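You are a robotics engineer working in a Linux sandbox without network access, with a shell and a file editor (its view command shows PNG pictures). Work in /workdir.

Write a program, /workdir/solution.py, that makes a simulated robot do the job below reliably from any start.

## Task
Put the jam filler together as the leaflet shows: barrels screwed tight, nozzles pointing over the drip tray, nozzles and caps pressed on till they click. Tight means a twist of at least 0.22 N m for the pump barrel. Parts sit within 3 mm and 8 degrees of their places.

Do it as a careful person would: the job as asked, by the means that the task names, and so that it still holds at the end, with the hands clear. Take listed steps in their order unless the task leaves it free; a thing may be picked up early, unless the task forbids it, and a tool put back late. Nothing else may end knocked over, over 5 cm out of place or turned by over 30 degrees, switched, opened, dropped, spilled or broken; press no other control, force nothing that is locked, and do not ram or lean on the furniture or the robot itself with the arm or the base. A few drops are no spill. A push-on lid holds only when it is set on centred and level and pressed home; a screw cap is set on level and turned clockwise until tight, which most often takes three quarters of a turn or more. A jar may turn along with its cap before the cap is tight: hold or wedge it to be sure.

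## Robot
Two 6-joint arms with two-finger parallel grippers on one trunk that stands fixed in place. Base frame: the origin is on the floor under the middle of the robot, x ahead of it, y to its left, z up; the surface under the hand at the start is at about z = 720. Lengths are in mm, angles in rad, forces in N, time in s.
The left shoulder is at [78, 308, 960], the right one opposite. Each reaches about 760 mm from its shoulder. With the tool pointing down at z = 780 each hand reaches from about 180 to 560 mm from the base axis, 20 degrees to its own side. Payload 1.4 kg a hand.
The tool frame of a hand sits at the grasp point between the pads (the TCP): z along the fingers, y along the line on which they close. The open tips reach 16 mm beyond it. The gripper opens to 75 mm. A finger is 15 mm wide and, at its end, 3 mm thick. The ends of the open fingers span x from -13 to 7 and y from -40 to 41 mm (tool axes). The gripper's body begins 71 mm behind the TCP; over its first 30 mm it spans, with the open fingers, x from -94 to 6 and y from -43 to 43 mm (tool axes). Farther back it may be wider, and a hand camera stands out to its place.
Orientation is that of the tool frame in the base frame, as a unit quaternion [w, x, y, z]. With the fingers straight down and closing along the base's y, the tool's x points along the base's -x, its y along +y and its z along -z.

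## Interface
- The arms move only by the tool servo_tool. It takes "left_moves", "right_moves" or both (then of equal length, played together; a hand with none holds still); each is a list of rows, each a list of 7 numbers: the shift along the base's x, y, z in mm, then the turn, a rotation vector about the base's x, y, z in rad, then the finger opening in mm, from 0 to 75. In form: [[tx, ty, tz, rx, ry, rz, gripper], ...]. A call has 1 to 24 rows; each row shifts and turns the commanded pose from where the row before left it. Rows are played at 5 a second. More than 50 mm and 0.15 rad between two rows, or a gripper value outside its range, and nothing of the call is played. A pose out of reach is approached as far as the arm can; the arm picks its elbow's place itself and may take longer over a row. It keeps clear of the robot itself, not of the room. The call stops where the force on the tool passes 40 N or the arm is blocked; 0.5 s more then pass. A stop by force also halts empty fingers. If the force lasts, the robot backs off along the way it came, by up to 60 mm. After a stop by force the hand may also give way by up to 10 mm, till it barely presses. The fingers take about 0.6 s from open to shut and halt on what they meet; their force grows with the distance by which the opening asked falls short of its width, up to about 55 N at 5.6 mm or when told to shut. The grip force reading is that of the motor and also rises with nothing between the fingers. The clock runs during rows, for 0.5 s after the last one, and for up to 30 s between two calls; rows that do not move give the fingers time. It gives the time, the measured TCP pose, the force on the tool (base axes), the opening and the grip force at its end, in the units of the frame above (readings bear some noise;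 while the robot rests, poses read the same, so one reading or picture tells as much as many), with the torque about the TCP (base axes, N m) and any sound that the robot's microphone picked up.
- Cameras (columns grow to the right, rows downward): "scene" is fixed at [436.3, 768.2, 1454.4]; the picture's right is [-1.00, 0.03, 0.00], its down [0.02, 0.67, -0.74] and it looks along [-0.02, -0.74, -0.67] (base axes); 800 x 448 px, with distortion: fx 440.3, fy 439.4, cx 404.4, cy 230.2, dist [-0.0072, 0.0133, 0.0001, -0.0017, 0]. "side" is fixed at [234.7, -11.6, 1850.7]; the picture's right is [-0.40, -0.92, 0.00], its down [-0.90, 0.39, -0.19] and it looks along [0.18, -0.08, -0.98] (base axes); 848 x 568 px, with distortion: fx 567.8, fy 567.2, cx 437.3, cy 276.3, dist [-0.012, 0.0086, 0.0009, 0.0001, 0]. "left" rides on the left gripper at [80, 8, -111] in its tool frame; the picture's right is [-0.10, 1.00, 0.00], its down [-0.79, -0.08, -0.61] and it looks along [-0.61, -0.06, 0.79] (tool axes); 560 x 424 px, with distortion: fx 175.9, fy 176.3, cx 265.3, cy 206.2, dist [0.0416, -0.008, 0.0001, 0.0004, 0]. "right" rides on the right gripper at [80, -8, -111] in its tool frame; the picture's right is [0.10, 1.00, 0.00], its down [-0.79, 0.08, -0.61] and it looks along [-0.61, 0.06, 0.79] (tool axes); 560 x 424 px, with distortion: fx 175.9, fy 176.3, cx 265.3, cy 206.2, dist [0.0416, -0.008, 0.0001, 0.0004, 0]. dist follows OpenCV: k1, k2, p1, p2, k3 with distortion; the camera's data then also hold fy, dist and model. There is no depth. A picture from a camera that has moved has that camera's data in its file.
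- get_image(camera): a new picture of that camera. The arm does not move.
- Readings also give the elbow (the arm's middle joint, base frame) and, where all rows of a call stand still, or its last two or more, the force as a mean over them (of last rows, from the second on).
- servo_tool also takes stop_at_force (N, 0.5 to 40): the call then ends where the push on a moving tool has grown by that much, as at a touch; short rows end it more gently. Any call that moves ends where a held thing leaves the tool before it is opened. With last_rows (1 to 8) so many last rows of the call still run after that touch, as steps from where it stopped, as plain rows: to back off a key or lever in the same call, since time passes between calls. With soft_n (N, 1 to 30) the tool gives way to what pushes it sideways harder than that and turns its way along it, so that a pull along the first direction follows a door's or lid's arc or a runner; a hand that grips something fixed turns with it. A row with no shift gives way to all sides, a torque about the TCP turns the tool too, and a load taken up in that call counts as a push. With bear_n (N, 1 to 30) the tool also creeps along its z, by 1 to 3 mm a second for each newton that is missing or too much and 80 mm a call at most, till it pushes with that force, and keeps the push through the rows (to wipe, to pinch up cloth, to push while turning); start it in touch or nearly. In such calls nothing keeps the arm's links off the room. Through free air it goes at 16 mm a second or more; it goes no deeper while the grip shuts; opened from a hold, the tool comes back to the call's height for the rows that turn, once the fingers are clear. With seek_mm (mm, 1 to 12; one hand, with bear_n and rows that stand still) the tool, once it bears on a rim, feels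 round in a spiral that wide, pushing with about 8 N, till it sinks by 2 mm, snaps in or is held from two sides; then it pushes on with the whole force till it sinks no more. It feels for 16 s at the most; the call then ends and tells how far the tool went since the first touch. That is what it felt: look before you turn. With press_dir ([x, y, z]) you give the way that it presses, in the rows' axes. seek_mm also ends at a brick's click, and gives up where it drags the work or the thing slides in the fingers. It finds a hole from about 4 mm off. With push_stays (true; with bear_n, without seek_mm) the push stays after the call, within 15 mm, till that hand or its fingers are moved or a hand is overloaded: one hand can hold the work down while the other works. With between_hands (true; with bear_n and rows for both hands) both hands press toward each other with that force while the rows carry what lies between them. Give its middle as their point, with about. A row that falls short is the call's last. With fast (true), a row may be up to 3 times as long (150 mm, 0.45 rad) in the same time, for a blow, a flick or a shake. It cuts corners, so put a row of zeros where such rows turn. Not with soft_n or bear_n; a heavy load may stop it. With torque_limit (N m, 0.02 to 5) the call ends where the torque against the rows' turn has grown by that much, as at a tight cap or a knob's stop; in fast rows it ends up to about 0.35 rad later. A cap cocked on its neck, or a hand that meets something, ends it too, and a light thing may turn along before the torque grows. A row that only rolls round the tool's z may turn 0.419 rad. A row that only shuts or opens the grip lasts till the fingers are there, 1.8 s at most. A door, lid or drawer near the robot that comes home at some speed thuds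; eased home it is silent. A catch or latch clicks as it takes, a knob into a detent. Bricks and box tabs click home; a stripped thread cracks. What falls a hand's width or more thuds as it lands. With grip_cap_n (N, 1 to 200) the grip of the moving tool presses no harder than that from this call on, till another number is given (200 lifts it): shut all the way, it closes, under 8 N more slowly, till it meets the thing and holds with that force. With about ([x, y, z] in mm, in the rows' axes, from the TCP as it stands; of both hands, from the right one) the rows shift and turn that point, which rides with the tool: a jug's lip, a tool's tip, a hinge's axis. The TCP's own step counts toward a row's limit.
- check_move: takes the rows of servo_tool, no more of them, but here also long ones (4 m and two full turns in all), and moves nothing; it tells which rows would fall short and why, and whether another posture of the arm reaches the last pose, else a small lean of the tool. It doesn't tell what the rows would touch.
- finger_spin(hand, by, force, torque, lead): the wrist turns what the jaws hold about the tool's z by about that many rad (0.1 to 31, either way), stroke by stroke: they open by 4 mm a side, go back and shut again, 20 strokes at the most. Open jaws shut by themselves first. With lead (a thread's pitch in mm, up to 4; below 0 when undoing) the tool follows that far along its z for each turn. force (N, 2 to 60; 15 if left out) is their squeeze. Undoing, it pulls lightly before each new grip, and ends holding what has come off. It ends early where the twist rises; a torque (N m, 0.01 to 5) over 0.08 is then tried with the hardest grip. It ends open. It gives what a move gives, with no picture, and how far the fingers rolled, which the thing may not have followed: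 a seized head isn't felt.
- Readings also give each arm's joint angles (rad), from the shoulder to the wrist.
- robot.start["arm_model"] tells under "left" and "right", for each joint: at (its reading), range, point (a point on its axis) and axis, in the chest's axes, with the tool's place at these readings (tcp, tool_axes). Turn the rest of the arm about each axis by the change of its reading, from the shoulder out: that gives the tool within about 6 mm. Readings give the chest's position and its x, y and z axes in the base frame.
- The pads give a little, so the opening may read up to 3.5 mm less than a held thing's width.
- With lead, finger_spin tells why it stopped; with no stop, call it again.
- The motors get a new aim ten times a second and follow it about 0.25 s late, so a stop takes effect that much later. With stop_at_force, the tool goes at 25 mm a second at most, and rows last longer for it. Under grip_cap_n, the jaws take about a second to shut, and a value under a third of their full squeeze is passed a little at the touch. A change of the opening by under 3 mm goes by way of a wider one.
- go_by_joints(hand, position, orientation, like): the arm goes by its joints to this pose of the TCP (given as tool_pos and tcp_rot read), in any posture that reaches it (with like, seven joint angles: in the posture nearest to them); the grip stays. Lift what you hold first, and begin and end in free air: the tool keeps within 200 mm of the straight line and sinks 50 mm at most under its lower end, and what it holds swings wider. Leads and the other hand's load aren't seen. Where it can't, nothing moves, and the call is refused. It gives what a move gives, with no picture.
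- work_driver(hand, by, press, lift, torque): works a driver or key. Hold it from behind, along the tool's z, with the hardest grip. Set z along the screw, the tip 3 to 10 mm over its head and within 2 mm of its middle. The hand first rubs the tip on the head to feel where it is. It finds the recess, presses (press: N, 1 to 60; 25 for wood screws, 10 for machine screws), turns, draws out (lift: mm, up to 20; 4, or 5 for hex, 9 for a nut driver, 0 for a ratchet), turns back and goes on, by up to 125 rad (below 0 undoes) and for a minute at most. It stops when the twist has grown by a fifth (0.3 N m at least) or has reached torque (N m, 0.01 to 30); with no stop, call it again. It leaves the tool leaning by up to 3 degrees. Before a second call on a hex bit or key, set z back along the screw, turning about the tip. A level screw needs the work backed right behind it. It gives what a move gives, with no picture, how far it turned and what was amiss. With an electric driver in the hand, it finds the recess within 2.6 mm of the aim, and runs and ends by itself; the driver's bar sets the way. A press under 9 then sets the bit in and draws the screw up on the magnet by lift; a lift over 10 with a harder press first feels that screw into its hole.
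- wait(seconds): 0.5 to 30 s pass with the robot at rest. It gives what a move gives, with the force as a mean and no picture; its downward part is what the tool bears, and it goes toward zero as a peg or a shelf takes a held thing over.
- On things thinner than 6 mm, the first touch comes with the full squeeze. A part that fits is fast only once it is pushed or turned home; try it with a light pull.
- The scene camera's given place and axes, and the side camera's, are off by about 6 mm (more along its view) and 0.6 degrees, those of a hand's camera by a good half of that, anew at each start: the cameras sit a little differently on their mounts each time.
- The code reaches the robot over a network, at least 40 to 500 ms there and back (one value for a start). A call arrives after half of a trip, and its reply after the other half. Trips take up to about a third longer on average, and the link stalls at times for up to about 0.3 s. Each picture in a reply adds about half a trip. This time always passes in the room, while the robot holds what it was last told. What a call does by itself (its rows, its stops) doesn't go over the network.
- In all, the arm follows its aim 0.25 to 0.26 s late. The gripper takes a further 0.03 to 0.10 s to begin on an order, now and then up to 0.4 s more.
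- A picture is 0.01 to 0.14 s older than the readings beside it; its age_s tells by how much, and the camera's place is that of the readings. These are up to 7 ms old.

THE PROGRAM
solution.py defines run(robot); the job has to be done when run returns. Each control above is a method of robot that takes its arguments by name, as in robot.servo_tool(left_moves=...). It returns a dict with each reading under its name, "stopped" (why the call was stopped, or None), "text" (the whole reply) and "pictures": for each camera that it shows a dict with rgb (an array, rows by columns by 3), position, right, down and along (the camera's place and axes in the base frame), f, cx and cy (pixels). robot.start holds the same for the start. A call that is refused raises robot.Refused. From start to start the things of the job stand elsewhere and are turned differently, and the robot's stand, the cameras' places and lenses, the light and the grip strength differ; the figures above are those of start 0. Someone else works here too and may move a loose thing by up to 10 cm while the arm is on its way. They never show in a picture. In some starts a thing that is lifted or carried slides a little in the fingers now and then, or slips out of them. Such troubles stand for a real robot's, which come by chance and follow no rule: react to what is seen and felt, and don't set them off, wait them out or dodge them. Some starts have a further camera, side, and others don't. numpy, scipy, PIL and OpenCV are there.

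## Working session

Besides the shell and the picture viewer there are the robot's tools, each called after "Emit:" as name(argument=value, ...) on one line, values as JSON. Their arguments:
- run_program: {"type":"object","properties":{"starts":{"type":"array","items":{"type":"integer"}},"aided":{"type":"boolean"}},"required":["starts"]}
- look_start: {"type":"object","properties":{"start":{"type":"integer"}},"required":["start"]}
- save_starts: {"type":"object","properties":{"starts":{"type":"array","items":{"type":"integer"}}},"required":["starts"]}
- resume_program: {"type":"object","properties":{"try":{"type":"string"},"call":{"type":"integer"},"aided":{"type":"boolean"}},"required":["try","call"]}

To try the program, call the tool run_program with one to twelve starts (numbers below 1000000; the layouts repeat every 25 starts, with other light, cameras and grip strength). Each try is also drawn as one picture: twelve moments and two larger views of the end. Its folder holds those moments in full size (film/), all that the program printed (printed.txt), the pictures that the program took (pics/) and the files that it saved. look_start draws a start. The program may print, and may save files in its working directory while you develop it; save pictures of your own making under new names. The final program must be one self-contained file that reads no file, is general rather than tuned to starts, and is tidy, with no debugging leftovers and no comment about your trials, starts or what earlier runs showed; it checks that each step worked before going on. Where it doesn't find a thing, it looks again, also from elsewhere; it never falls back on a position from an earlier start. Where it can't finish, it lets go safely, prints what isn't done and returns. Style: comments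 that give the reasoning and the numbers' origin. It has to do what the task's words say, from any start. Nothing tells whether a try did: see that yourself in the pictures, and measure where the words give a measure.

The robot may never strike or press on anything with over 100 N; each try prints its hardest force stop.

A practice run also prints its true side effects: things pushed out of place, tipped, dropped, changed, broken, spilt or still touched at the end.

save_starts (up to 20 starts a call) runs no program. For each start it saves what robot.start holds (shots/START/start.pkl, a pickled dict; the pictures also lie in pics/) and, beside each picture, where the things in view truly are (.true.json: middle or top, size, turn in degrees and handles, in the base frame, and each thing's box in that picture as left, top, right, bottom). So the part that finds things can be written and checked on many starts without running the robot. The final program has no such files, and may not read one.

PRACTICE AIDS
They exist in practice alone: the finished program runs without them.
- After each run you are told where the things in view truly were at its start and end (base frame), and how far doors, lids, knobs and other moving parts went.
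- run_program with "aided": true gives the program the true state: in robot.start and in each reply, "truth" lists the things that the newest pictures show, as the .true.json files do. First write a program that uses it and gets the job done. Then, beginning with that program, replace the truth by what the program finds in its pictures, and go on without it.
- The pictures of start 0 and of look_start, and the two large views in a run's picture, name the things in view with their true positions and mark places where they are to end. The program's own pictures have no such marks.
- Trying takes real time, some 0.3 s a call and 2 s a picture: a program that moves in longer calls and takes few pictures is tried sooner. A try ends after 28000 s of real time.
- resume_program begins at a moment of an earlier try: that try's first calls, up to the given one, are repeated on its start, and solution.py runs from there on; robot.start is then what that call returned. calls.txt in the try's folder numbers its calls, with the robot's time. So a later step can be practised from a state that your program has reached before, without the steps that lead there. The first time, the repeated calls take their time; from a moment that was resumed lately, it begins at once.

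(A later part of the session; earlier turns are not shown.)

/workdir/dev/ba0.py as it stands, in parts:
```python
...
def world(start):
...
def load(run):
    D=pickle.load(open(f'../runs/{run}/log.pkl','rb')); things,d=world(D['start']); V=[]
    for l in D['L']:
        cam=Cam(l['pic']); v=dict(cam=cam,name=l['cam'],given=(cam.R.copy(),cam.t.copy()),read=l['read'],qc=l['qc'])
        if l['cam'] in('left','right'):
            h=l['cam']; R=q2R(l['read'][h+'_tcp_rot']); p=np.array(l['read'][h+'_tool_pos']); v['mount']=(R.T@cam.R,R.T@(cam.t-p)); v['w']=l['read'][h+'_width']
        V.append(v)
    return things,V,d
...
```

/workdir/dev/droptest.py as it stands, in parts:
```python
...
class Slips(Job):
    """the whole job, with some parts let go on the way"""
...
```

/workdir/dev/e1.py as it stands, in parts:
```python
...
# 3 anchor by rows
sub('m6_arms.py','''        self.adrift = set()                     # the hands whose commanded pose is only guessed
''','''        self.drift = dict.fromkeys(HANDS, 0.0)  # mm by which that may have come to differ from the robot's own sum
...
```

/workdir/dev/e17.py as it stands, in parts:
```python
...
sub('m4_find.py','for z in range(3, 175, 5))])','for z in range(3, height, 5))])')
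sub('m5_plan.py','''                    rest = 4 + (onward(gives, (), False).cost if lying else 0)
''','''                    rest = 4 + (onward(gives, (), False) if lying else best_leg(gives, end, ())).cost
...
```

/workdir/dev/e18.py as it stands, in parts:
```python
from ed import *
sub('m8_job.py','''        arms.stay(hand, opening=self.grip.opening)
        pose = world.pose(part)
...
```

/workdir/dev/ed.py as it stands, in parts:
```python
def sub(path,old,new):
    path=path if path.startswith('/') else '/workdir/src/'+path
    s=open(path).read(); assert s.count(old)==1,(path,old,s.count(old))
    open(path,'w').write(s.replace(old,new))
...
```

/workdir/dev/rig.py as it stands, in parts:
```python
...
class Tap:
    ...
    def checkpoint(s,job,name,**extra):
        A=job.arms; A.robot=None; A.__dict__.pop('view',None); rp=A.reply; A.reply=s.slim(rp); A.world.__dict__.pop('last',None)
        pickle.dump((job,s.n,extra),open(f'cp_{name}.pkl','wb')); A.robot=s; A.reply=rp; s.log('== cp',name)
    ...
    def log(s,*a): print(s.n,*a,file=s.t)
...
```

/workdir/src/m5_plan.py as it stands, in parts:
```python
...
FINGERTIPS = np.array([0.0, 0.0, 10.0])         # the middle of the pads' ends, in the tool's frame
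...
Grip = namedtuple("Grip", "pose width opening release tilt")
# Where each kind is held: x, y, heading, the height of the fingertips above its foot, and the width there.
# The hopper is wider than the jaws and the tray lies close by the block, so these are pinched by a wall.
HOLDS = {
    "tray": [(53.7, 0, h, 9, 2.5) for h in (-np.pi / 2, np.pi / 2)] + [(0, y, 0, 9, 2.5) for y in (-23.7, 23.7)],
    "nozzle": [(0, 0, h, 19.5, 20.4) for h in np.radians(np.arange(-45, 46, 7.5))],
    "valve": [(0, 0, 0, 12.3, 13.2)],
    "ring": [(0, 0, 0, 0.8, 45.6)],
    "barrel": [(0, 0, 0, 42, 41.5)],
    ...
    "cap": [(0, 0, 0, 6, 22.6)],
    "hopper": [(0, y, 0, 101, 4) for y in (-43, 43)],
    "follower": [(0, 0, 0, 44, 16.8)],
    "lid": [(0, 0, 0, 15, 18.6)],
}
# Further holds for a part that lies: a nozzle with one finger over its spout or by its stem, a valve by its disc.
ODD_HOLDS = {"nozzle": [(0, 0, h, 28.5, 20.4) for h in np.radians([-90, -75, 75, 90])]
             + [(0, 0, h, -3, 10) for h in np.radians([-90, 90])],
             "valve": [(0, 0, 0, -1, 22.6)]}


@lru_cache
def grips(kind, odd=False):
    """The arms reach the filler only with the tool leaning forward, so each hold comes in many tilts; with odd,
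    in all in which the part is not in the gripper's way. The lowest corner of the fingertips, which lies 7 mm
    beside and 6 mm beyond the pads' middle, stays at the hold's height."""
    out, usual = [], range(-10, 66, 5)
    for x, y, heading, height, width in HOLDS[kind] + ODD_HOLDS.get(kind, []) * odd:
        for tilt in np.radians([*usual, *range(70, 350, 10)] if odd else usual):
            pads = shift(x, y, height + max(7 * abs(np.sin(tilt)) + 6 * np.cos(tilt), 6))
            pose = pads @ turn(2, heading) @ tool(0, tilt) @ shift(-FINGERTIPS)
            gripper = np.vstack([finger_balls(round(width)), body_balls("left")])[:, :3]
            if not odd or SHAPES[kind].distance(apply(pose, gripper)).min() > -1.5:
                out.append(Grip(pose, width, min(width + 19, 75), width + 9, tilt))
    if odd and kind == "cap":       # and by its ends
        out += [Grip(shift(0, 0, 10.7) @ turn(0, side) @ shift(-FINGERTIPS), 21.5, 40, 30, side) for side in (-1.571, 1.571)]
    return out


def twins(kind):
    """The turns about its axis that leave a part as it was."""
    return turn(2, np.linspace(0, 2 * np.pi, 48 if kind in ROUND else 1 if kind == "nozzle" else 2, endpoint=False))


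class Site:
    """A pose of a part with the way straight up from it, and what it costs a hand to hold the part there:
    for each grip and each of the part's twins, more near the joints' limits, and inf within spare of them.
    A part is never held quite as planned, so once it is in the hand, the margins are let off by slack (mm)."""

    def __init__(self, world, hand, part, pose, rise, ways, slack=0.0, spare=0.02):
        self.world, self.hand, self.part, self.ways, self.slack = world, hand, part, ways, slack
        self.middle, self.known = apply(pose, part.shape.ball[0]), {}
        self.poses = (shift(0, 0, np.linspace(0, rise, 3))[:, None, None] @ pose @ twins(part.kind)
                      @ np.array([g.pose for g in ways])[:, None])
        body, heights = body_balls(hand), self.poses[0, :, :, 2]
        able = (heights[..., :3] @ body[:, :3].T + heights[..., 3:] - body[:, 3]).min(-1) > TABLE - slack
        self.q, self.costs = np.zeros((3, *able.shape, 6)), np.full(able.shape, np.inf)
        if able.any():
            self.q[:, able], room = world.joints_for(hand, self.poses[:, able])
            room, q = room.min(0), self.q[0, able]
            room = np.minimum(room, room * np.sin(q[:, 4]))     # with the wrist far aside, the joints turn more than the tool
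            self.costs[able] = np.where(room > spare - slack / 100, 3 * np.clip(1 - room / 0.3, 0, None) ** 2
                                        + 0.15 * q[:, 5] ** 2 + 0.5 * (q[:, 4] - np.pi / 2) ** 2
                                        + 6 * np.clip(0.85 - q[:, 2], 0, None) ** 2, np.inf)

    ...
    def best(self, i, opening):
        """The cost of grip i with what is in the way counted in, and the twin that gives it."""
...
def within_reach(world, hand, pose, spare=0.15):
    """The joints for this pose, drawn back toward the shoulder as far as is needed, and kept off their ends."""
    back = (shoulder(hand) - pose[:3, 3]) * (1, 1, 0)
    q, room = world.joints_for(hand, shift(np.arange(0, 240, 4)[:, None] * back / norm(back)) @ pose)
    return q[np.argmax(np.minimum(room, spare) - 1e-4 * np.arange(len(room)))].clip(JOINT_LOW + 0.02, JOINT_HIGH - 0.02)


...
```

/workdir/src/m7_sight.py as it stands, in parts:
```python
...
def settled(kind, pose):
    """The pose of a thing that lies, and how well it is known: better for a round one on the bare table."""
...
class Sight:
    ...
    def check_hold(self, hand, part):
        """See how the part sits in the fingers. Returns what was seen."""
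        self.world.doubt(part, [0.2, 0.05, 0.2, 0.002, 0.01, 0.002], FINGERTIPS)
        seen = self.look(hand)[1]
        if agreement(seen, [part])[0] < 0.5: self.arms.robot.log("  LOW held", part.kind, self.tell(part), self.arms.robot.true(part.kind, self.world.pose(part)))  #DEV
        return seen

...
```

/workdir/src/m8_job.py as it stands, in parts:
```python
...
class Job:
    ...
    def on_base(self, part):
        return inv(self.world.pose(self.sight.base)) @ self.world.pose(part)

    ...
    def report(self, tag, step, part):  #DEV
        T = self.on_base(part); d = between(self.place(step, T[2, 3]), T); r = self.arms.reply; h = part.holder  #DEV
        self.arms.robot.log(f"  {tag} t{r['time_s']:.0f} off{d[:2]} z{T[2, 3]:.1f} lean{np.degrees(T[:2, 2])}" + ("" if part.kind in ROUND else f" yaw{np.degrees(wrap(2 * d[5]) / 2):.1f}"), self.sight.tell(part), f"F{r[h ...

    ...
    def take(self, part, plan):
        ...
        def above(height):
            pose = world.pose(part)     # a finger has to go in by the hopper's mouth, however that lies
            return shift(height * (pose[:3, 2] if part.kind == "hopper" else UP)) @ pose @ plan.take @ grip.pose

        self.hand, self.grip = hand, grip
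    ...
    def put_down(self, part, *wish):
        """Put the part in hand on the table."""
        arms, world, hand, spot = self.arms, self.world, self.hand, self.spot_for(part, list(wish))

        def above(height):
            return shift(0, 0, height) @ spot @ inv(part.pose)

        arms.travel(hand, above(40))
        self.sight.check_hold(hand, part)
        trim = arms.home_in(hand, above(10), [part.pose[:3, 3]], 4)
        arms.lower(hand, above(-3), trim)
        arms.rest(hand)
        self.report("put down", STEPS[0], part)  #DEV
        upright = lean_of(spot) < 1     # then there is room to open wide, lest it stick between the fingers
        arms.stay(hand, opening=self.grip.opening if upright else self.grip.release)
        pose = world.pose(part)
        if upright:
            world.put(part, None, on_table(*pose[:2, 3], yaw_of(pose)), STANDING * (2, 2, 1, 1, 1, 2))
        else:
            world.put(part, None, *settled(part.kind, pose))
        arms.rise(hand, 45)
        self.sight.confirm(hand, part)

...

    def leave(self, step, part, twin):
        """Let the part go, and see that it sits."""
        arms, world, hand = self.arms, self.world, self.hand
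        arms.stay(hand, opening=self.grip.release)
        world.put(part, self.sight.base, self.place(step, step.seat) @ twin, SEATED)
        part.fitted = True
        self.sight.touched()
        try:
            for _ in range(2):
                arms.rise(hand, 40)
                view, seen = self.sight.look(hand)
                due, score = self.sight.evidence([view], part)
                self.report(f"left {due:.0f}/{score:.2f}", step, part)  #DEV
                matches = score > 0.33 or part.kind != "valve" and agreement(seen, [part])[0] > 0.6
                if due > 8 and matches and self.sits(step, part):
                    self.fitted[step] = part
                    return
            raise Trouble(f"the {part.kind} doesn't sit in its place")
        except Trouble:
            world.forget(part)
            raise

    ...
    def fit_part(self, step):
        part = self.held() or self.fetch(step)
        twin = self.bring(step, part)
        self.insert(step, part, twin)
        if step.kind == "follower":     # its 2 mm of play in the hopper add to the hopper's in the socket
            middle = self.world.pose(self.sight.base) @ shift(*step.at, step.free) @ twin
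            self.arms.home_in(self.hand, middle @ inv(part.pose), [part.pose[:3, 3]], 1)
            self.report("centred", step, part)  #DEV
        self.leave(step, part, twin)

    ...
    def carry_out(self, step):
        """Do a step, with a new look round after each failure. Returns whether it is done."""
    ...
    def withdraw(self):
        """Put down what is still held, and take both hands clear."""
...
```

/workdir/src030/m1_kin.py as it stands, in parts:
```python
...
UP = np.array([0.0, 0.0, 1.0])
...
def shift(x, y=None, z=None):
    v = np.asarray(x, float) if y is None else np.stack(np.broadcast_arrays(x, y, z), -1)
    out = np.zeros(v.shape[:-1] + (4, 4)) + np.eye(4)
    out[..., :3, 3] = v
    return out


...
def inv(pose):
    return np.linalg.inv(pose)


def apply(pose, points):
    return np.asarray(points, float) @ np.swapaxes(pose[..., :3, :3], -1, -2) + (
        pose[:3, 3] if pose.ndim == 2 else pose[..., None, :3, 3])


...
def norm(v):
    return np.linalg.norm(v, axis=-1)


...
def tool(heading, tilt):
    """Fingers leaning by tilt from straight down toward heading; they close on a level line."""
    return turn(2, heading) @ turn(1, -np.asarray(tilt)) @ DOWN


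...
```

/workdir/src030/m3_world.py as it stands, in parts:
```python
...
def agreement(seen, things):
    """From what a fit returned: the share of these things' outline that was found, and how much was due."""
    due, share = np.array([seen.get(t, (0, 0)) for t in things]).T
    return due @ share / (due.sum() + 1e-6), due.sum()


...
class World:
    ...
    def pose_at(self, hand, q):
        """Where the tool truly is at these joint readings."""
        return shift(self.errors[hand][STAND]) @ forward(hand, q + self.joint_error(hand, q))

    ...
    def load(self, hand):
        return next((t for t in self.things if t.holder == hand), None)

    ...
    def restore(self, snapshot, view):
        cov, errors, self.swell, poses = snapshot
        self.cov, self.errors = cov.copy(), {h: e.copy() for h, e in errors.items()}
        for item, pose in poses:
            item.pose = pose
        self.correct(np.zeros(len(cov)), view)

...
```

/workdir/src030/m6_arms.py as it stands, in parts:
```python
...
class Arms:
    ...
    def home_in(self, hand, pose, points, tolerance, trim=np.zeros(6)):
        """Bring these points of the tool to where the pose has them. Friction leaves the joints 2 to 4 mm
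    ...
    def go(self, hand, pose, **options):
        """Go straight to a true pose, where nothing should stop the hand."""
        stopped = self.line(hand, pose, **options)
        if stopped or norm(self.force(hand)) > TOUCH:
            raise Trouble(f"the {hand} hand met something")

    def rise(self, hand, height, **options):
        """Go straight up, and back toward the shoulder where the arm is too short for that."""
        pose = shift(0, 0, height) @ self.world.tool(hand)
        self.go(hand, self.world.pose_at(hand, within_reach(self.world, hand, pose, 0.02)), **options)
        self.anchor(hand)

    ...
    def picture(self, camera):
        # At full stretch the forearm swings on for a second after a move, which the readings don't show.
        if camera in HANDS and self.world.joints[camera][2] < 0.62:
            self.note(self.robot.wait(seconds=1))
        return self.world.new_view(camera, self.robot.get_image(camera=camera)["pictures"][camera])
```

```bash
cd /workdir/dev; cat > e19.py <<'E'
from ed import *
sub('m5_plan.py','''# The hopper is wider than the jaws and the tray lies close by the block, so these are pinched by a wall.
''','''# The tray comes to lie close by the block, so it is pinched by a wall.
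''')
sub('m5_plan.py','''    "hopper": [(0, y, 0, 101, 4) for y in (-43, 43)],
''','')
sub('m5_plan.py','''# Further holds for a part that lies: a nozzle with one finger over its spout or by its stem, a valve by its disc.
''','''# Further holds for a part that lies: a nozzle with one finger over its spout or by its stem, a valve by its disc,
# the hopper by its spigot.
''')
sub('m5_plan.py','''             "valve": [(0, 0, 0, -1, 22.6)]}

''','''             "valve": [(0, 0, 0, -1, 22.6)], "hopper": [(0, 0, 0, 2.5, 32.4)]}


def rim_grips(tilt):
    """The hopper is wider than the jaws, so it is pinched by its wall (2.5 mm thick, out to a radius of 45, up to 118):
    27 mm deep, or as deep as the finger spans no more than 40 mm of the rim. The flat pad meets the round wall
    at both ends of that chord, so the chord is centred, and its sagitta adds to the width."""
    levels, backs, _ = np.array(FINGER[::-1], float).T
    outline = apply(tool(0, tilt), np.array([(x, 0, z) for z in range(-50, 17) for x in (7, np.interp(z, levels, backs))]))
    tip = outline[:, 2].min()
    for depth in range(27, 14, -1):
        chord = outline[outline[:, 2] < tip + depth, 0]
        if np.ptp(chord) < 40:
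            width, middle = 2.5 + np.ptp(chord) ** 2 / (8 * 42.5), (chord.min() + chord.max()) / 2
            return [Grip(shift(-middle, side * (45 - width / 2), 118 - depth - tip) @ tool(0, tilt),
                         width, width + 19, width + 13, tilt) for side in (-1, 1)]
    return []

''')
sub('m5_plan.py','''    out, usual = [], range(-10, 66, 5)
    for x, y, heading, height, width in HOLDS[kind] + ODD_HOLDS.get(kind, []) * odd:
''','''    usual = range(-10, 66, 5)
    out = [grip for tilt in np.radians([-20, -15, *usual]) for grip in rim_grips(tilt)] if kind == "hopper" else []
    for x, y, heading, height, width in HOLDS.get(kind, []) + ODD_HOLDS.get(kind, []) * odd:
''')
sub('m5_plan.py','''def twins(kind):
''','''def way_out(part, pose, grip):
    """The way in which open fingers leave a part: upward, but the hopper by its mouth, however that lies."""
    return pose[:3, 2] if part.kind == "hopper" and grip.width < 10 else UP


def twins(kind):
''')
sub('m5_plan.py','''    """A pose of a part with the way straight up from it, and what''','''    """A pose of a part with the way out from it, and what''')
sub('m5_plan.py','''        self.poses = (shift(0, 0, np.linspace(0, rise, 3))[:, None, None] @ pose @ twins(part.kind)
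                      @ np.array([g.pose for g in ways])[:, None])
''','''        lifts = shift(np.linspace(0, rise, 3)[:, None, None] * np.array([way_out(part, pose, g) for g in ways]))
        self.poses = lifts[:, :, None] @ pose @ twins(part.kind) @ np.array([g.pose for g in ways])[:, None]
''')
sub('m6_arms.py','''    def rise(self, hand, height, **options):
        """Go straight up, and back toward the shoulder where the arm is too short for that."""
        pose = shift(0, 0, height) @ self.world.tool(hand)
        self.go(hand, self.world.pose_at(hand, within_reach(self.world, hand, pose, 0.02)), **options)
''','''    def rise(self, hand, height, way=UP):
        """Go straight up, and back toward the shoulder where the arm is too short for that."""
        pose = shift(height * way) @ self.world.tool(hand)
        self.go(hand, self.world.pose_at(hand, within_reach(self.world, hand, pose, 0.02)))
''')
sub('m8_job.py','''            pose = world.pose(part)     # a finger has to go in by the hopper's mouth, however that lies
            return shift(height * (pose[:3, 2] if part.kind == "hopper" else UP)) @ pose @ plan.take @ grip.pose
''','''            pose = world.pose(part)
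            return shift(height * way_out(part, pose, grip)) @ pose @ plan.take @ grip.pose
''')
sub('m8_job.py','''            world.put(part, None, *settled(part.kind, pose))
        arms.rise(hand, 45)
''','''            world.put(part, None, *settled(part.kind, pose))
        arms.rise(hand, 45, way_out(part, part.pose, self.grip))
''')
sub('m8_job.py','''        if step.kind == "follower":     # its 2 mm of play in the hopper add to the hopper's in the socket
            middle = self.world.pose(self.sight.base) @ shift(*step.at, step.free) @ twin
            self.arms.home_in(self.hand, middle @ inv(part.pose), [part.pose[:3, 3]], 1)
            self.report("centred", step, part)  #DEV
''','''        if step.at == HOPPER_SOCKET:
            self.centre(step, part, twin)
''')
sub('m8_job.py','''    def leave(self, step, part, twin):
''','''    def centre(self, step, part, twin):
        """Hopper, follower and lid each have some 2 mm of play, which could add up to more than the task allows.
        So each is let go hanging free, midway between the axis of the hopper and that of its socket."""
        trim, place = np.zeros(6), self.place(step, step.free + 2)
        place[:2, 3] = (place[:2, 3] + step.at) / 2
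        for _ in range(3):
            aim = self.world.pose(self.sight.base) @ place @ twin @ inv(part.pose)
            trim = self.arms.home_in(self.hand, aim, [part.pose[:3, 3]], 0.8, trim)
            self.sight.check_hold(self.hand, part)
            self.report("centred", step, part)  #DEV
            if norm((self.on_base(part) - place)[:2, 3]) < 1:
                break

    def leave(self, step, part, twin):
''')
sub('m8_job.py','''                matches = score > 0.33 or part.kind != "valve" and agreement(seen, [part])[0] > 0.6
''','''                found = agreement(seen, [part])[0]
                matches = score > 0.33 if part.kind == "valve" else found > (0.35 if score > 0.33 else 0.6)
''')
E
python e19.py; grep -n "def shift" -A12 ../src/m1_kin.py; grep -n "\.rise(" ../src/*.py | cut -c1-140; cat > t64.py <<'E'
from replay import *
for g in grips('hopper',True):
    if g.width<10:
        if g.pose[1,3]>0: print('rim',round(np.degrees(g.tilt)),apply(g.pose,FINGERTIPS),round(g.width,1))
    else:
        zs=np.linspace(16,-58,40); Z,B,T=np.array(FINGER[::-1],float).T
        P=np.array([(x,s*(g.opening/2),z) for z in zs for x in np.linspace(7,np.interp(z,Z,B),20) for s in(-1,1)]+[(x,y,z) for x in np.linspace(-94,6,20) for y in np.linspace(-43,43,9) for z in (-71,-85,-100)]); P=apply(g.pose,P)
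        r=norm(P[:,:2]); R=np.interp(P[:,2],[0,18.5,41.5,118],[16.2,16.2,45,45]); ok=(P[:,2]>0)&(P[:,2]<118)
        print('spigot',round(np.degrees(g.tilt)),(r-R)[ok].min().round(1))
E
export OMP_NUM_THREADS=1 OPENBLAS_NUM_THREADS=1; python t64.py
```

```text
26:def shift(x, y=None, z=None):
27-    v = np.asarray(x, float) if y is None else np.stack(np.broadcast_arrays(x, y, z), -1)
28-    out = np.zeros(v.shape[:-1] + (4, 4)) + np.eye(4)
29-    out[..., :3, 3] = v
30-    return out
31-
32-
33-def motion(step):
34-    """The motion of a shift (3 numbers) and a rotation vector (3 more)."""
35-    out = shift(step[:3])
36-    out[:3, :3] = cv2.Rodrigues(np.array(step[3:6], float))[0]
37-    return out
38-
../src/m8_job.py:103:        arms.rise(hand, 45)
../src/m8_job.py:117:            arms.rise(hand, 45)
../src/m8_job.py:155:        arms.rise(hand, 45, way_out(part, part.pose, self.grip))
../src/m8_job.py:265:                arms.rise(hand, 40)
../src/m8_job.py:372:                arms.rise(hand, 45)
../src/m8_job.py:393:        arms.rise(hand, 45)
rim -20 [-11.3  41.4 107.7] 7.2
rim -15 [-11.5  41.4 104.3] 7.1
rim -10 [-12.   41.4 100. ] 7.2
rim -5 [-11.3  41.7  97.5] 6.7
rim 0 [-9.5 42.1 97. ] 5.7
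rim 5 [-7.1 42.3 97.6] 5.5
rim 10 [-4.7 42.4 98.1] 5.2
rim 15 [-2.5 42.5 98.6] 5.0
rim 20 [-0.3 42.5 99. ] 5.0
rim 25 [ 1.6 42.5 99.4] 5.0
rim 30 [ 3.8 42.5 99.7] 5.1
rim 35 [ 5.7 42.4 99.9] 5.1
rim 40 [  7.8  42.2 100.1] 5.6
rim 45 [  9.5  41.8 100.2] 6.3
rim 50 [ 11.   41.5 101.2] 7.0
rim 55 [ 10.9  41.6 105.2] 6.9
rim 60 [ 11.1  41.6 108.1] 6.9
rim 65 [ 11.5  41.5 110.9] 7.0
spigot 110 9.0
spigot 120 9.5
spigot 130 9.5
spigot 140 9.5
spigot 150 9.5
spigot 160 9.5
spigot 170 9.5
spigot 180 9.5
spigot 190 9.5
spigot 200 9.5
spigot 210 9.5
spigot 220 9.5
spigot 230 9.5
spigot 240 9.5
spigot 250 9.5
spigot 260 9.5
spigot 270 9.5
spigot 280 9.5
spigot 290 6.6
```

```bash
cd /workdir/dev; cat > sol_res.py <<'E'
import sys; sys.path[:0]=['/workdir/src','/workdir/dev']
from droptest import *
def run(robot):
    t=robot.start['time_s']; opt=json.load(open('/workdir/dev/which.json')); best=None
    import glob
    for f in glob.glob('/workdir/runs/03[01]*/cp_%d.pkl'%opt['cp']):
        j,n,_=pickle.load(open(f,'rb'))
        d=abs(j.arms.reply['time_s']-t)+sum(norm(np.array(j.arms.reply[h+'_tool_pos'])-robot.start[h+'_tool_pos']) for h in HANDS)
        if best is None or d<best[0]: best=d,f
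    job,_=restore(robot,best[1]); job.__class__=Slips; R=job.arms.robot; R.log('FROM',*best)
    job.rng=np.random.default_rng(opt['seed']+int(t)); job.drops=[STEPS[i] for i in opt['drops']]
    job.fitted={STEPS[i]:p for i,p in enumerate(job.fitted.values())}; job.tried={s:[] for s in STEPS}
    for i in range(opt['cp'],opt.get('last',16)+1):
        R.checkpoint(job,f'{i}')
        if not job.carry_out(STEPS[i]): print('Not done',i); break
    job.withdraw()
    for h in HANDS: pass
    job.arms.picture('scene'); R.log('END',len(job.fitted))
E
cp sol_res.py ../solution.py; echo '{"cp":14,"seed":0,"drops":[]}' > which.json; grep "== cp 14" ../runs/03[01]*/log.txt | sed 's/..\/runs\///; s/\/log.txt:/ /; s/ == cp 14//' | tr '\n' ';'
```

```text
030_start202 625;030_start205 600;030_start208 762;030_start209 655;030_start211 619;030_start214 633;030_start216 595;030_start218 702;030_start219 663;030_start222 834;030_start224 617;031_start225 681;031_start226 642;031_start228 707;031_start229 671;031_start231 637;031_start232 623;031_start235 660;031_start237 677;031_start238 675;031_start240 623;031_start242 685;031_start246 666;
```

Emit:
resume_program(try="031_start242", call=685, aided=true)

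```text
start 242: the program ran to its end; ended at 1225 s after 158 calls; force stops 0; side effects: none; picture: runs/033_start242/film.png
truly, at the start (base frame, mm): drip tray middle [380.0, -115.0, 729.0], turned -80.0 degrees; pump valve middle [361.0, -15.0, 730.0], turned 171.0 degrees; seal ring middle [677.0, 449.0, 724.0], turned 133.0 degrees; piston middle [665.0, 219.0, 769.0], turned 103.0 degrees; pump valve middle [661.0, 281.0, 730.0], turned -27.0 degrees; seal ring middle [388.0, 361.0, 724.0], turned -58.0 degrees; piston middle [399.0, 253.0, 769.0], turned -45.0 degrees; push bar middle [362.0, 107.0, 732.0], turned 89.0 degrees; jam hopper middle [636.0, -118.0, 787.0], turned -85.0 degrees; follower plate middle [417.0, -276.0, 750.0], turned -155.0 degrees; hopper lid middle [457.0, 464.0, 736.0], turned -83.0 degrees; pump barrel middle [545.0, 336.0, 755.0], turned -166.0 degrees; piston cap middle [313.0, 150.0, 731.0], turned -164.0 degrees; filling nozzle middle [530.0, -72.0, 747.0], turned -85.0 degrees; pump barrel middle [362.0, 500.0, 755.0], turned 86.0 degrees; piston cap middle [453.0, -94.0, 731.0], turned 58.0 degrees
truly, at the end (base frame, mm): drip tray middle [425.0, 100.0, 740.0], turned -90.0 degrees; pump valve middle [514.0, 160.0, 775.0], turned -159.0 degrees; seal ring middle [515.0, 40.0, 769.0], turned 96.0 degrees; piston middle [549.0, 284.0, 731.0], turned -120.0 degrees; pump valve middle [514.0, 41.0, 775.0], turned -56.0 degrees; seal ring middle [514.0, 159.0, 769.0], turned -51.0 degrees; piston middle [508.0, 159.0, 837.0], turned -30.0 degrees; push bar middle [509.0, 98.0, 870.0], turned 100.0 degrees; jam hopper middle [338.0, 268.0, 779.0], turned -112.0 degrees; follower plate middle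 [417.0, -276.0, 750.0], turned -155.0 degrees; hopper lid middle [457.0, 464.0, 736.0], turned -83.0 degrees; pump barrel middle [515.0, 160.0, 808.0], turned 161.0 degrees; piston cap middle [421.0, 135.0, 746.0], turned -180.0 degrees; filling nozzle middle [448.0, 78.0, 784.0], turned -91.0 degrees; pump barrel middle [515.0, 40.0, 808.0], turned 11.0 degrees; piston cap middle [502.0, 35.0, 853.0], turned 97.0 degrees
hopper: the filler isn't where it was
hopper: the filler isn't where it was
hopper: the filler isn't where it was
hopper: the filler isn't where it was
hopper: the filler isn't where it was
hopper: the hopper slipped out of the fingers
hopper: the hopper isn't where it was
hopper: the filler isn't where it was
Not done 14
```

```bash
cd /workdir; grep -v "     \. \|vantage" runs/033*/log.txt | cut -c1-170
```

```text
685 FROM 5.726197322426503 /workdir/runs/031_start242/cp_14.pkl
685 == cp 14
685 ### 14 hopper right tilt 55 cost 2.3 at [ 639.1 -118.4  727.5] lean 0 
691     home 1 [[0.2, 0.5, -1.1]] [ 0.2  0.4 -0.9] q3 1.39
693     home 1 [[-0.1, -0.1, 0.5]] [ 0.   0.3 -0.6] q3 1.40
697    out of rack [ 1.5 -0.2 -1.7] 0.97/14 [-1.1  0.8 -0.5  0.9  1.   1.1]
699    no match right
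699 TROUBLE the filler isn't where it was [([583.0, 95.0, 863.0], [802.0, 924.0], 2)]
707    trace base 0.39
707    traced base 0.44 [0. 0. 0. 0. 0. 0.]
707    trace rack 0.44
707    traced rack 0.49 [0. 0. 0. 0. 0. 0.]
707 TROUBLE (surveyed) [([379.0, -85.0, 898.0], [817.0, 978.0], 47)]
710    no match right
710 TROUBLE the filler isn't where it was [([582.0, 99.0, 865.0], [805.0, 926.0], 1)]
718    trace base 0.40
718    traced base 0.45 [0. 0. 0. 0. 0. 0.]
718    trace rack 0.43
718    traced rack 0.49 [ 0.  -3.   0.1 -0.  -0.   0. ]
718 TROUBLE (surveyed) [([380.0, -84.0, 896.0], [816.0, 977.0], 47)]
721    no match right
721 TROUBLE the filler isn't where it was [([581.0, 98.0, 864.0], [803.0, 924.0], 1)]
729    trace base 0.40
729    traced base 0.45 [0. 0. 0. 0. 0. 0.]
729    trace rack 0.52
729 TROUBLE (surveyed) [([379.0, -82.0, 898.0], [817.0, 979.0], 47)]
732    no match right
732 TROUBLE the filler isn't where it was [([581.0, 99.0, 867.0], [806.0, 927.0], 1)]
740    trace base 0.38
740    traced base 0.43 [ 3.  -1.5 -0.   0.  -0.  -0. ]
740    trace rack 0.52
740 TROUBLE (surveyed) [([381.0, -84.0, 897.0], [816.0, 978.0], 46)]
743    no match right
743 TROUBLE the filler isn't where it was [([583.0, 95.0, 863.0], [802.0, 923.0], 1)]
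746    stop stopped in row 15 (right hand): the held thing left the tool; the commanded pose is now th
746    heard thud
746 TROUBLE the hopper slipped out of the fingers [([594.0, -61.0, 774.0], [724.0, 823.0], 90)]
761    trace base 0.49
761    trace rack 0.45
761    enter hopper 154/0.30 lean 1 [590.4  98.9 824.9] 
761    enter hopper 175/0.15 lean 1 [ 638.5 -121.6  789.4] 
761    suspects hopper [[602.0, -58.0, 765.0], [629.0, -73.0, 765.0], [638.0, -37.0, 765.0], [422.0, 14.0, 779.0], [422.0, 54.0, 779.0]]
769    close hopper fallen 0.59 standing [0.21]
769    enter hopper 244/0.99 lean 90 [599.  -60.4 773.7] d[-6.   0.4] z4 tilt90
769 TROUBLE (surveyed) [([593.0, -60.0, 774.0], [724.0, 823.0], 90)]
769 ### 14 hopper right tilt 130 cost 7.4 at [545.4 -85.  774.1] lean 90 STOP [330. 271. 765.] lean 90
774    no match right
774    SHIFTED hopper 0/0.00>81/0.76 [-2.4  0.4 -0.6  0.3 -0.2  0.1] d[-3.6 -0. ] z4 tilt90
778     home 2 [[0.6, 0.0, 1.9]] [ 2.1  1.  -1.1] q3 1.59
780     home 1 [[-0.7, -0.6, -0.4]] [ 1.5  0.6 -1.4] q3 1.60
783    no match right
787   LOW held hopper part 66/0.38 filler 0.00/0 L0 d[0.5 1.8] z11 tilt94
788     home 1 [[1.1, 3.1, 0.3]] [0.9 2.4 0.3] q3 0.94
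793   put down t1137 off[-92.2 186.8] z47.5 lean[ 0.1 57.1] part 66/0.38 filler 0.00/0 L0 F[0.3, 3.4, 1.5] w32.2  | d[1.  0.8] z-17 tilt87
796    no match right
796   LOW hopper part 0/0.00 filler 0.00/0 L9 refined 0.29 [12.  16.5] d[  3.2 -10.1] z-7 tilt90
796 TROUBLE the hopper isn't where it was [([348.0, 348.0, 766.0], [713.0, 818.0], 90)]
809    trace base 0.46
809    trace rack 0.62
809    enter hopper 84/0.22 lean 0 [588.6  99.1 825.7] 
809    enter hopper 57/0.07 lean 0 [ 638.9 -120.5  787.2] 
809    suspects hopper [[350.0, 346.0, 765.0], [404.0, 154.0, 765.0], [269.0, 361.0, 765.0], [248.0, 367.0, 765.0], [401.0, 139.0, 765.0]]
813    close hopper fallen 0.41 standing [0.22]
813    enter hopper 235/0.64 lean 90 [349.5 346.5 765.2] d[-1.5  1.5] z-7 tilt90
813 TROUBLE (surveyed) [([348.0, 348.0, 766.0], [713.0, 818.0], 90)]
813 ### 14 hopper left tilt 45 cost 1.8 at [350.1 287.5 765.1] lean 90 
820     home 2 [[-1.5, -1.3, 0.8]] [ 1.6 -0.3 -0.8] q3 1.70
822     home 1 [[0.5, 0.7, -0.5]] [ 2.   0.3 -1.1] q3 1.79
829    no match left
829 TROUBLE the filler isn't where it was [([580.0, 99.0, 858.0], [798.0, 919.0], 1)]
835     home 2 [[1.6, 0.1, 1.5]] [4.1 0.4 3. ] q3 2.71
837   put down t1218 off[-89.4 169. ] z0.7 lean[-1.6  0.7] part 98/0.75 filler 0.21/41 L9 F[-3.0, 0.4, 7.8] w5.6  | d[-0.5  2.8] z-2 tilt2
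843 END 14
```

```bash
cd /workdir; ls runs | tail -3; cat solution.py | head -5; ps aux --sort=-%cpu | head -5
```

```text
031_start246
032_start242
033_start242
import sys; sys.path[:0]=['/workdir/src','/workdir/dev']
from droptest import *
def run(robot):
    t=robot.start['time_s']; opt=json.load(open('/workdir/dev/which.json')); best=None
    import glob
USER       PID %CPU %MEM    VSZ   RSS TTY      STAT START   TIME COMMAND
root         1  0.7  0.3  65708 13384 ?        S<Ll 12:00   1:25 /process_api --firecracker-init --addr 0.0.0.0:2024 --max-ws-buffer-size 32768 --block-local-connections --log-vsock-port 5002 --control-vsock-port 5001 --listen-vsock-port 2024 --tcp-readiness-only --auth-required
root      4292  0.2  0.0      0     0 ?        I    14:45   0:03 [kdamond.0]
root      2562  0.0  0.0      0     0 ?        I    12:55   0:02 [kworker/1:2-cgroup_pidlist_destroy]
```

View /workdir/runs/033_start242/film.png

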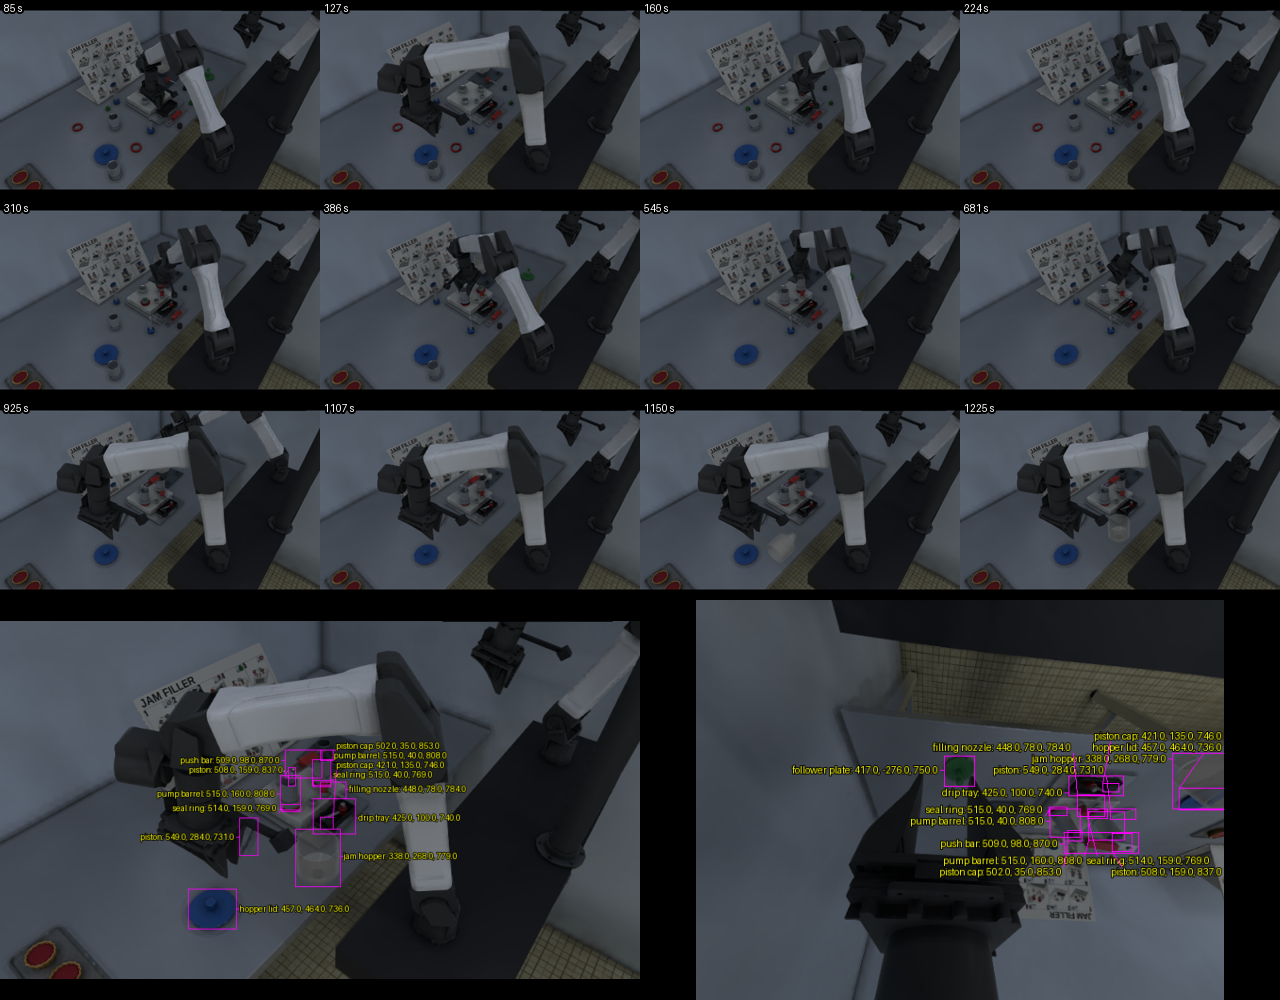

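```bash
cd /workdir/dev; cat > sol_hop.py <<'E'
import sys; sys.path[:0]=['/workdir/src','/workdir/dev']
from droptest import *
def run(robot):
    seed=int(abs(robot.start['pictures']['scene']['position'][0])*1000); rng=np.random.default_rng(seed)
    job=Slips(Tap(robot)); job.rng=rng; R=job.arms.robot
    job.drops=[STEPS[14]] if rng.random()<.55 else []; R.log('DROPS',len(job.drops))
    for i in (14,15,16):
        R.checkpoint(job,f'{i}')
        if not job.carry_out(STEPS[i]): print('Not done',i); break
    job.withdraw(); job.arms.picture('scene'); R.log('END',len(job.fitted))
E
cp sol_hop.py ../solution.py
```

```text
(no output)
```

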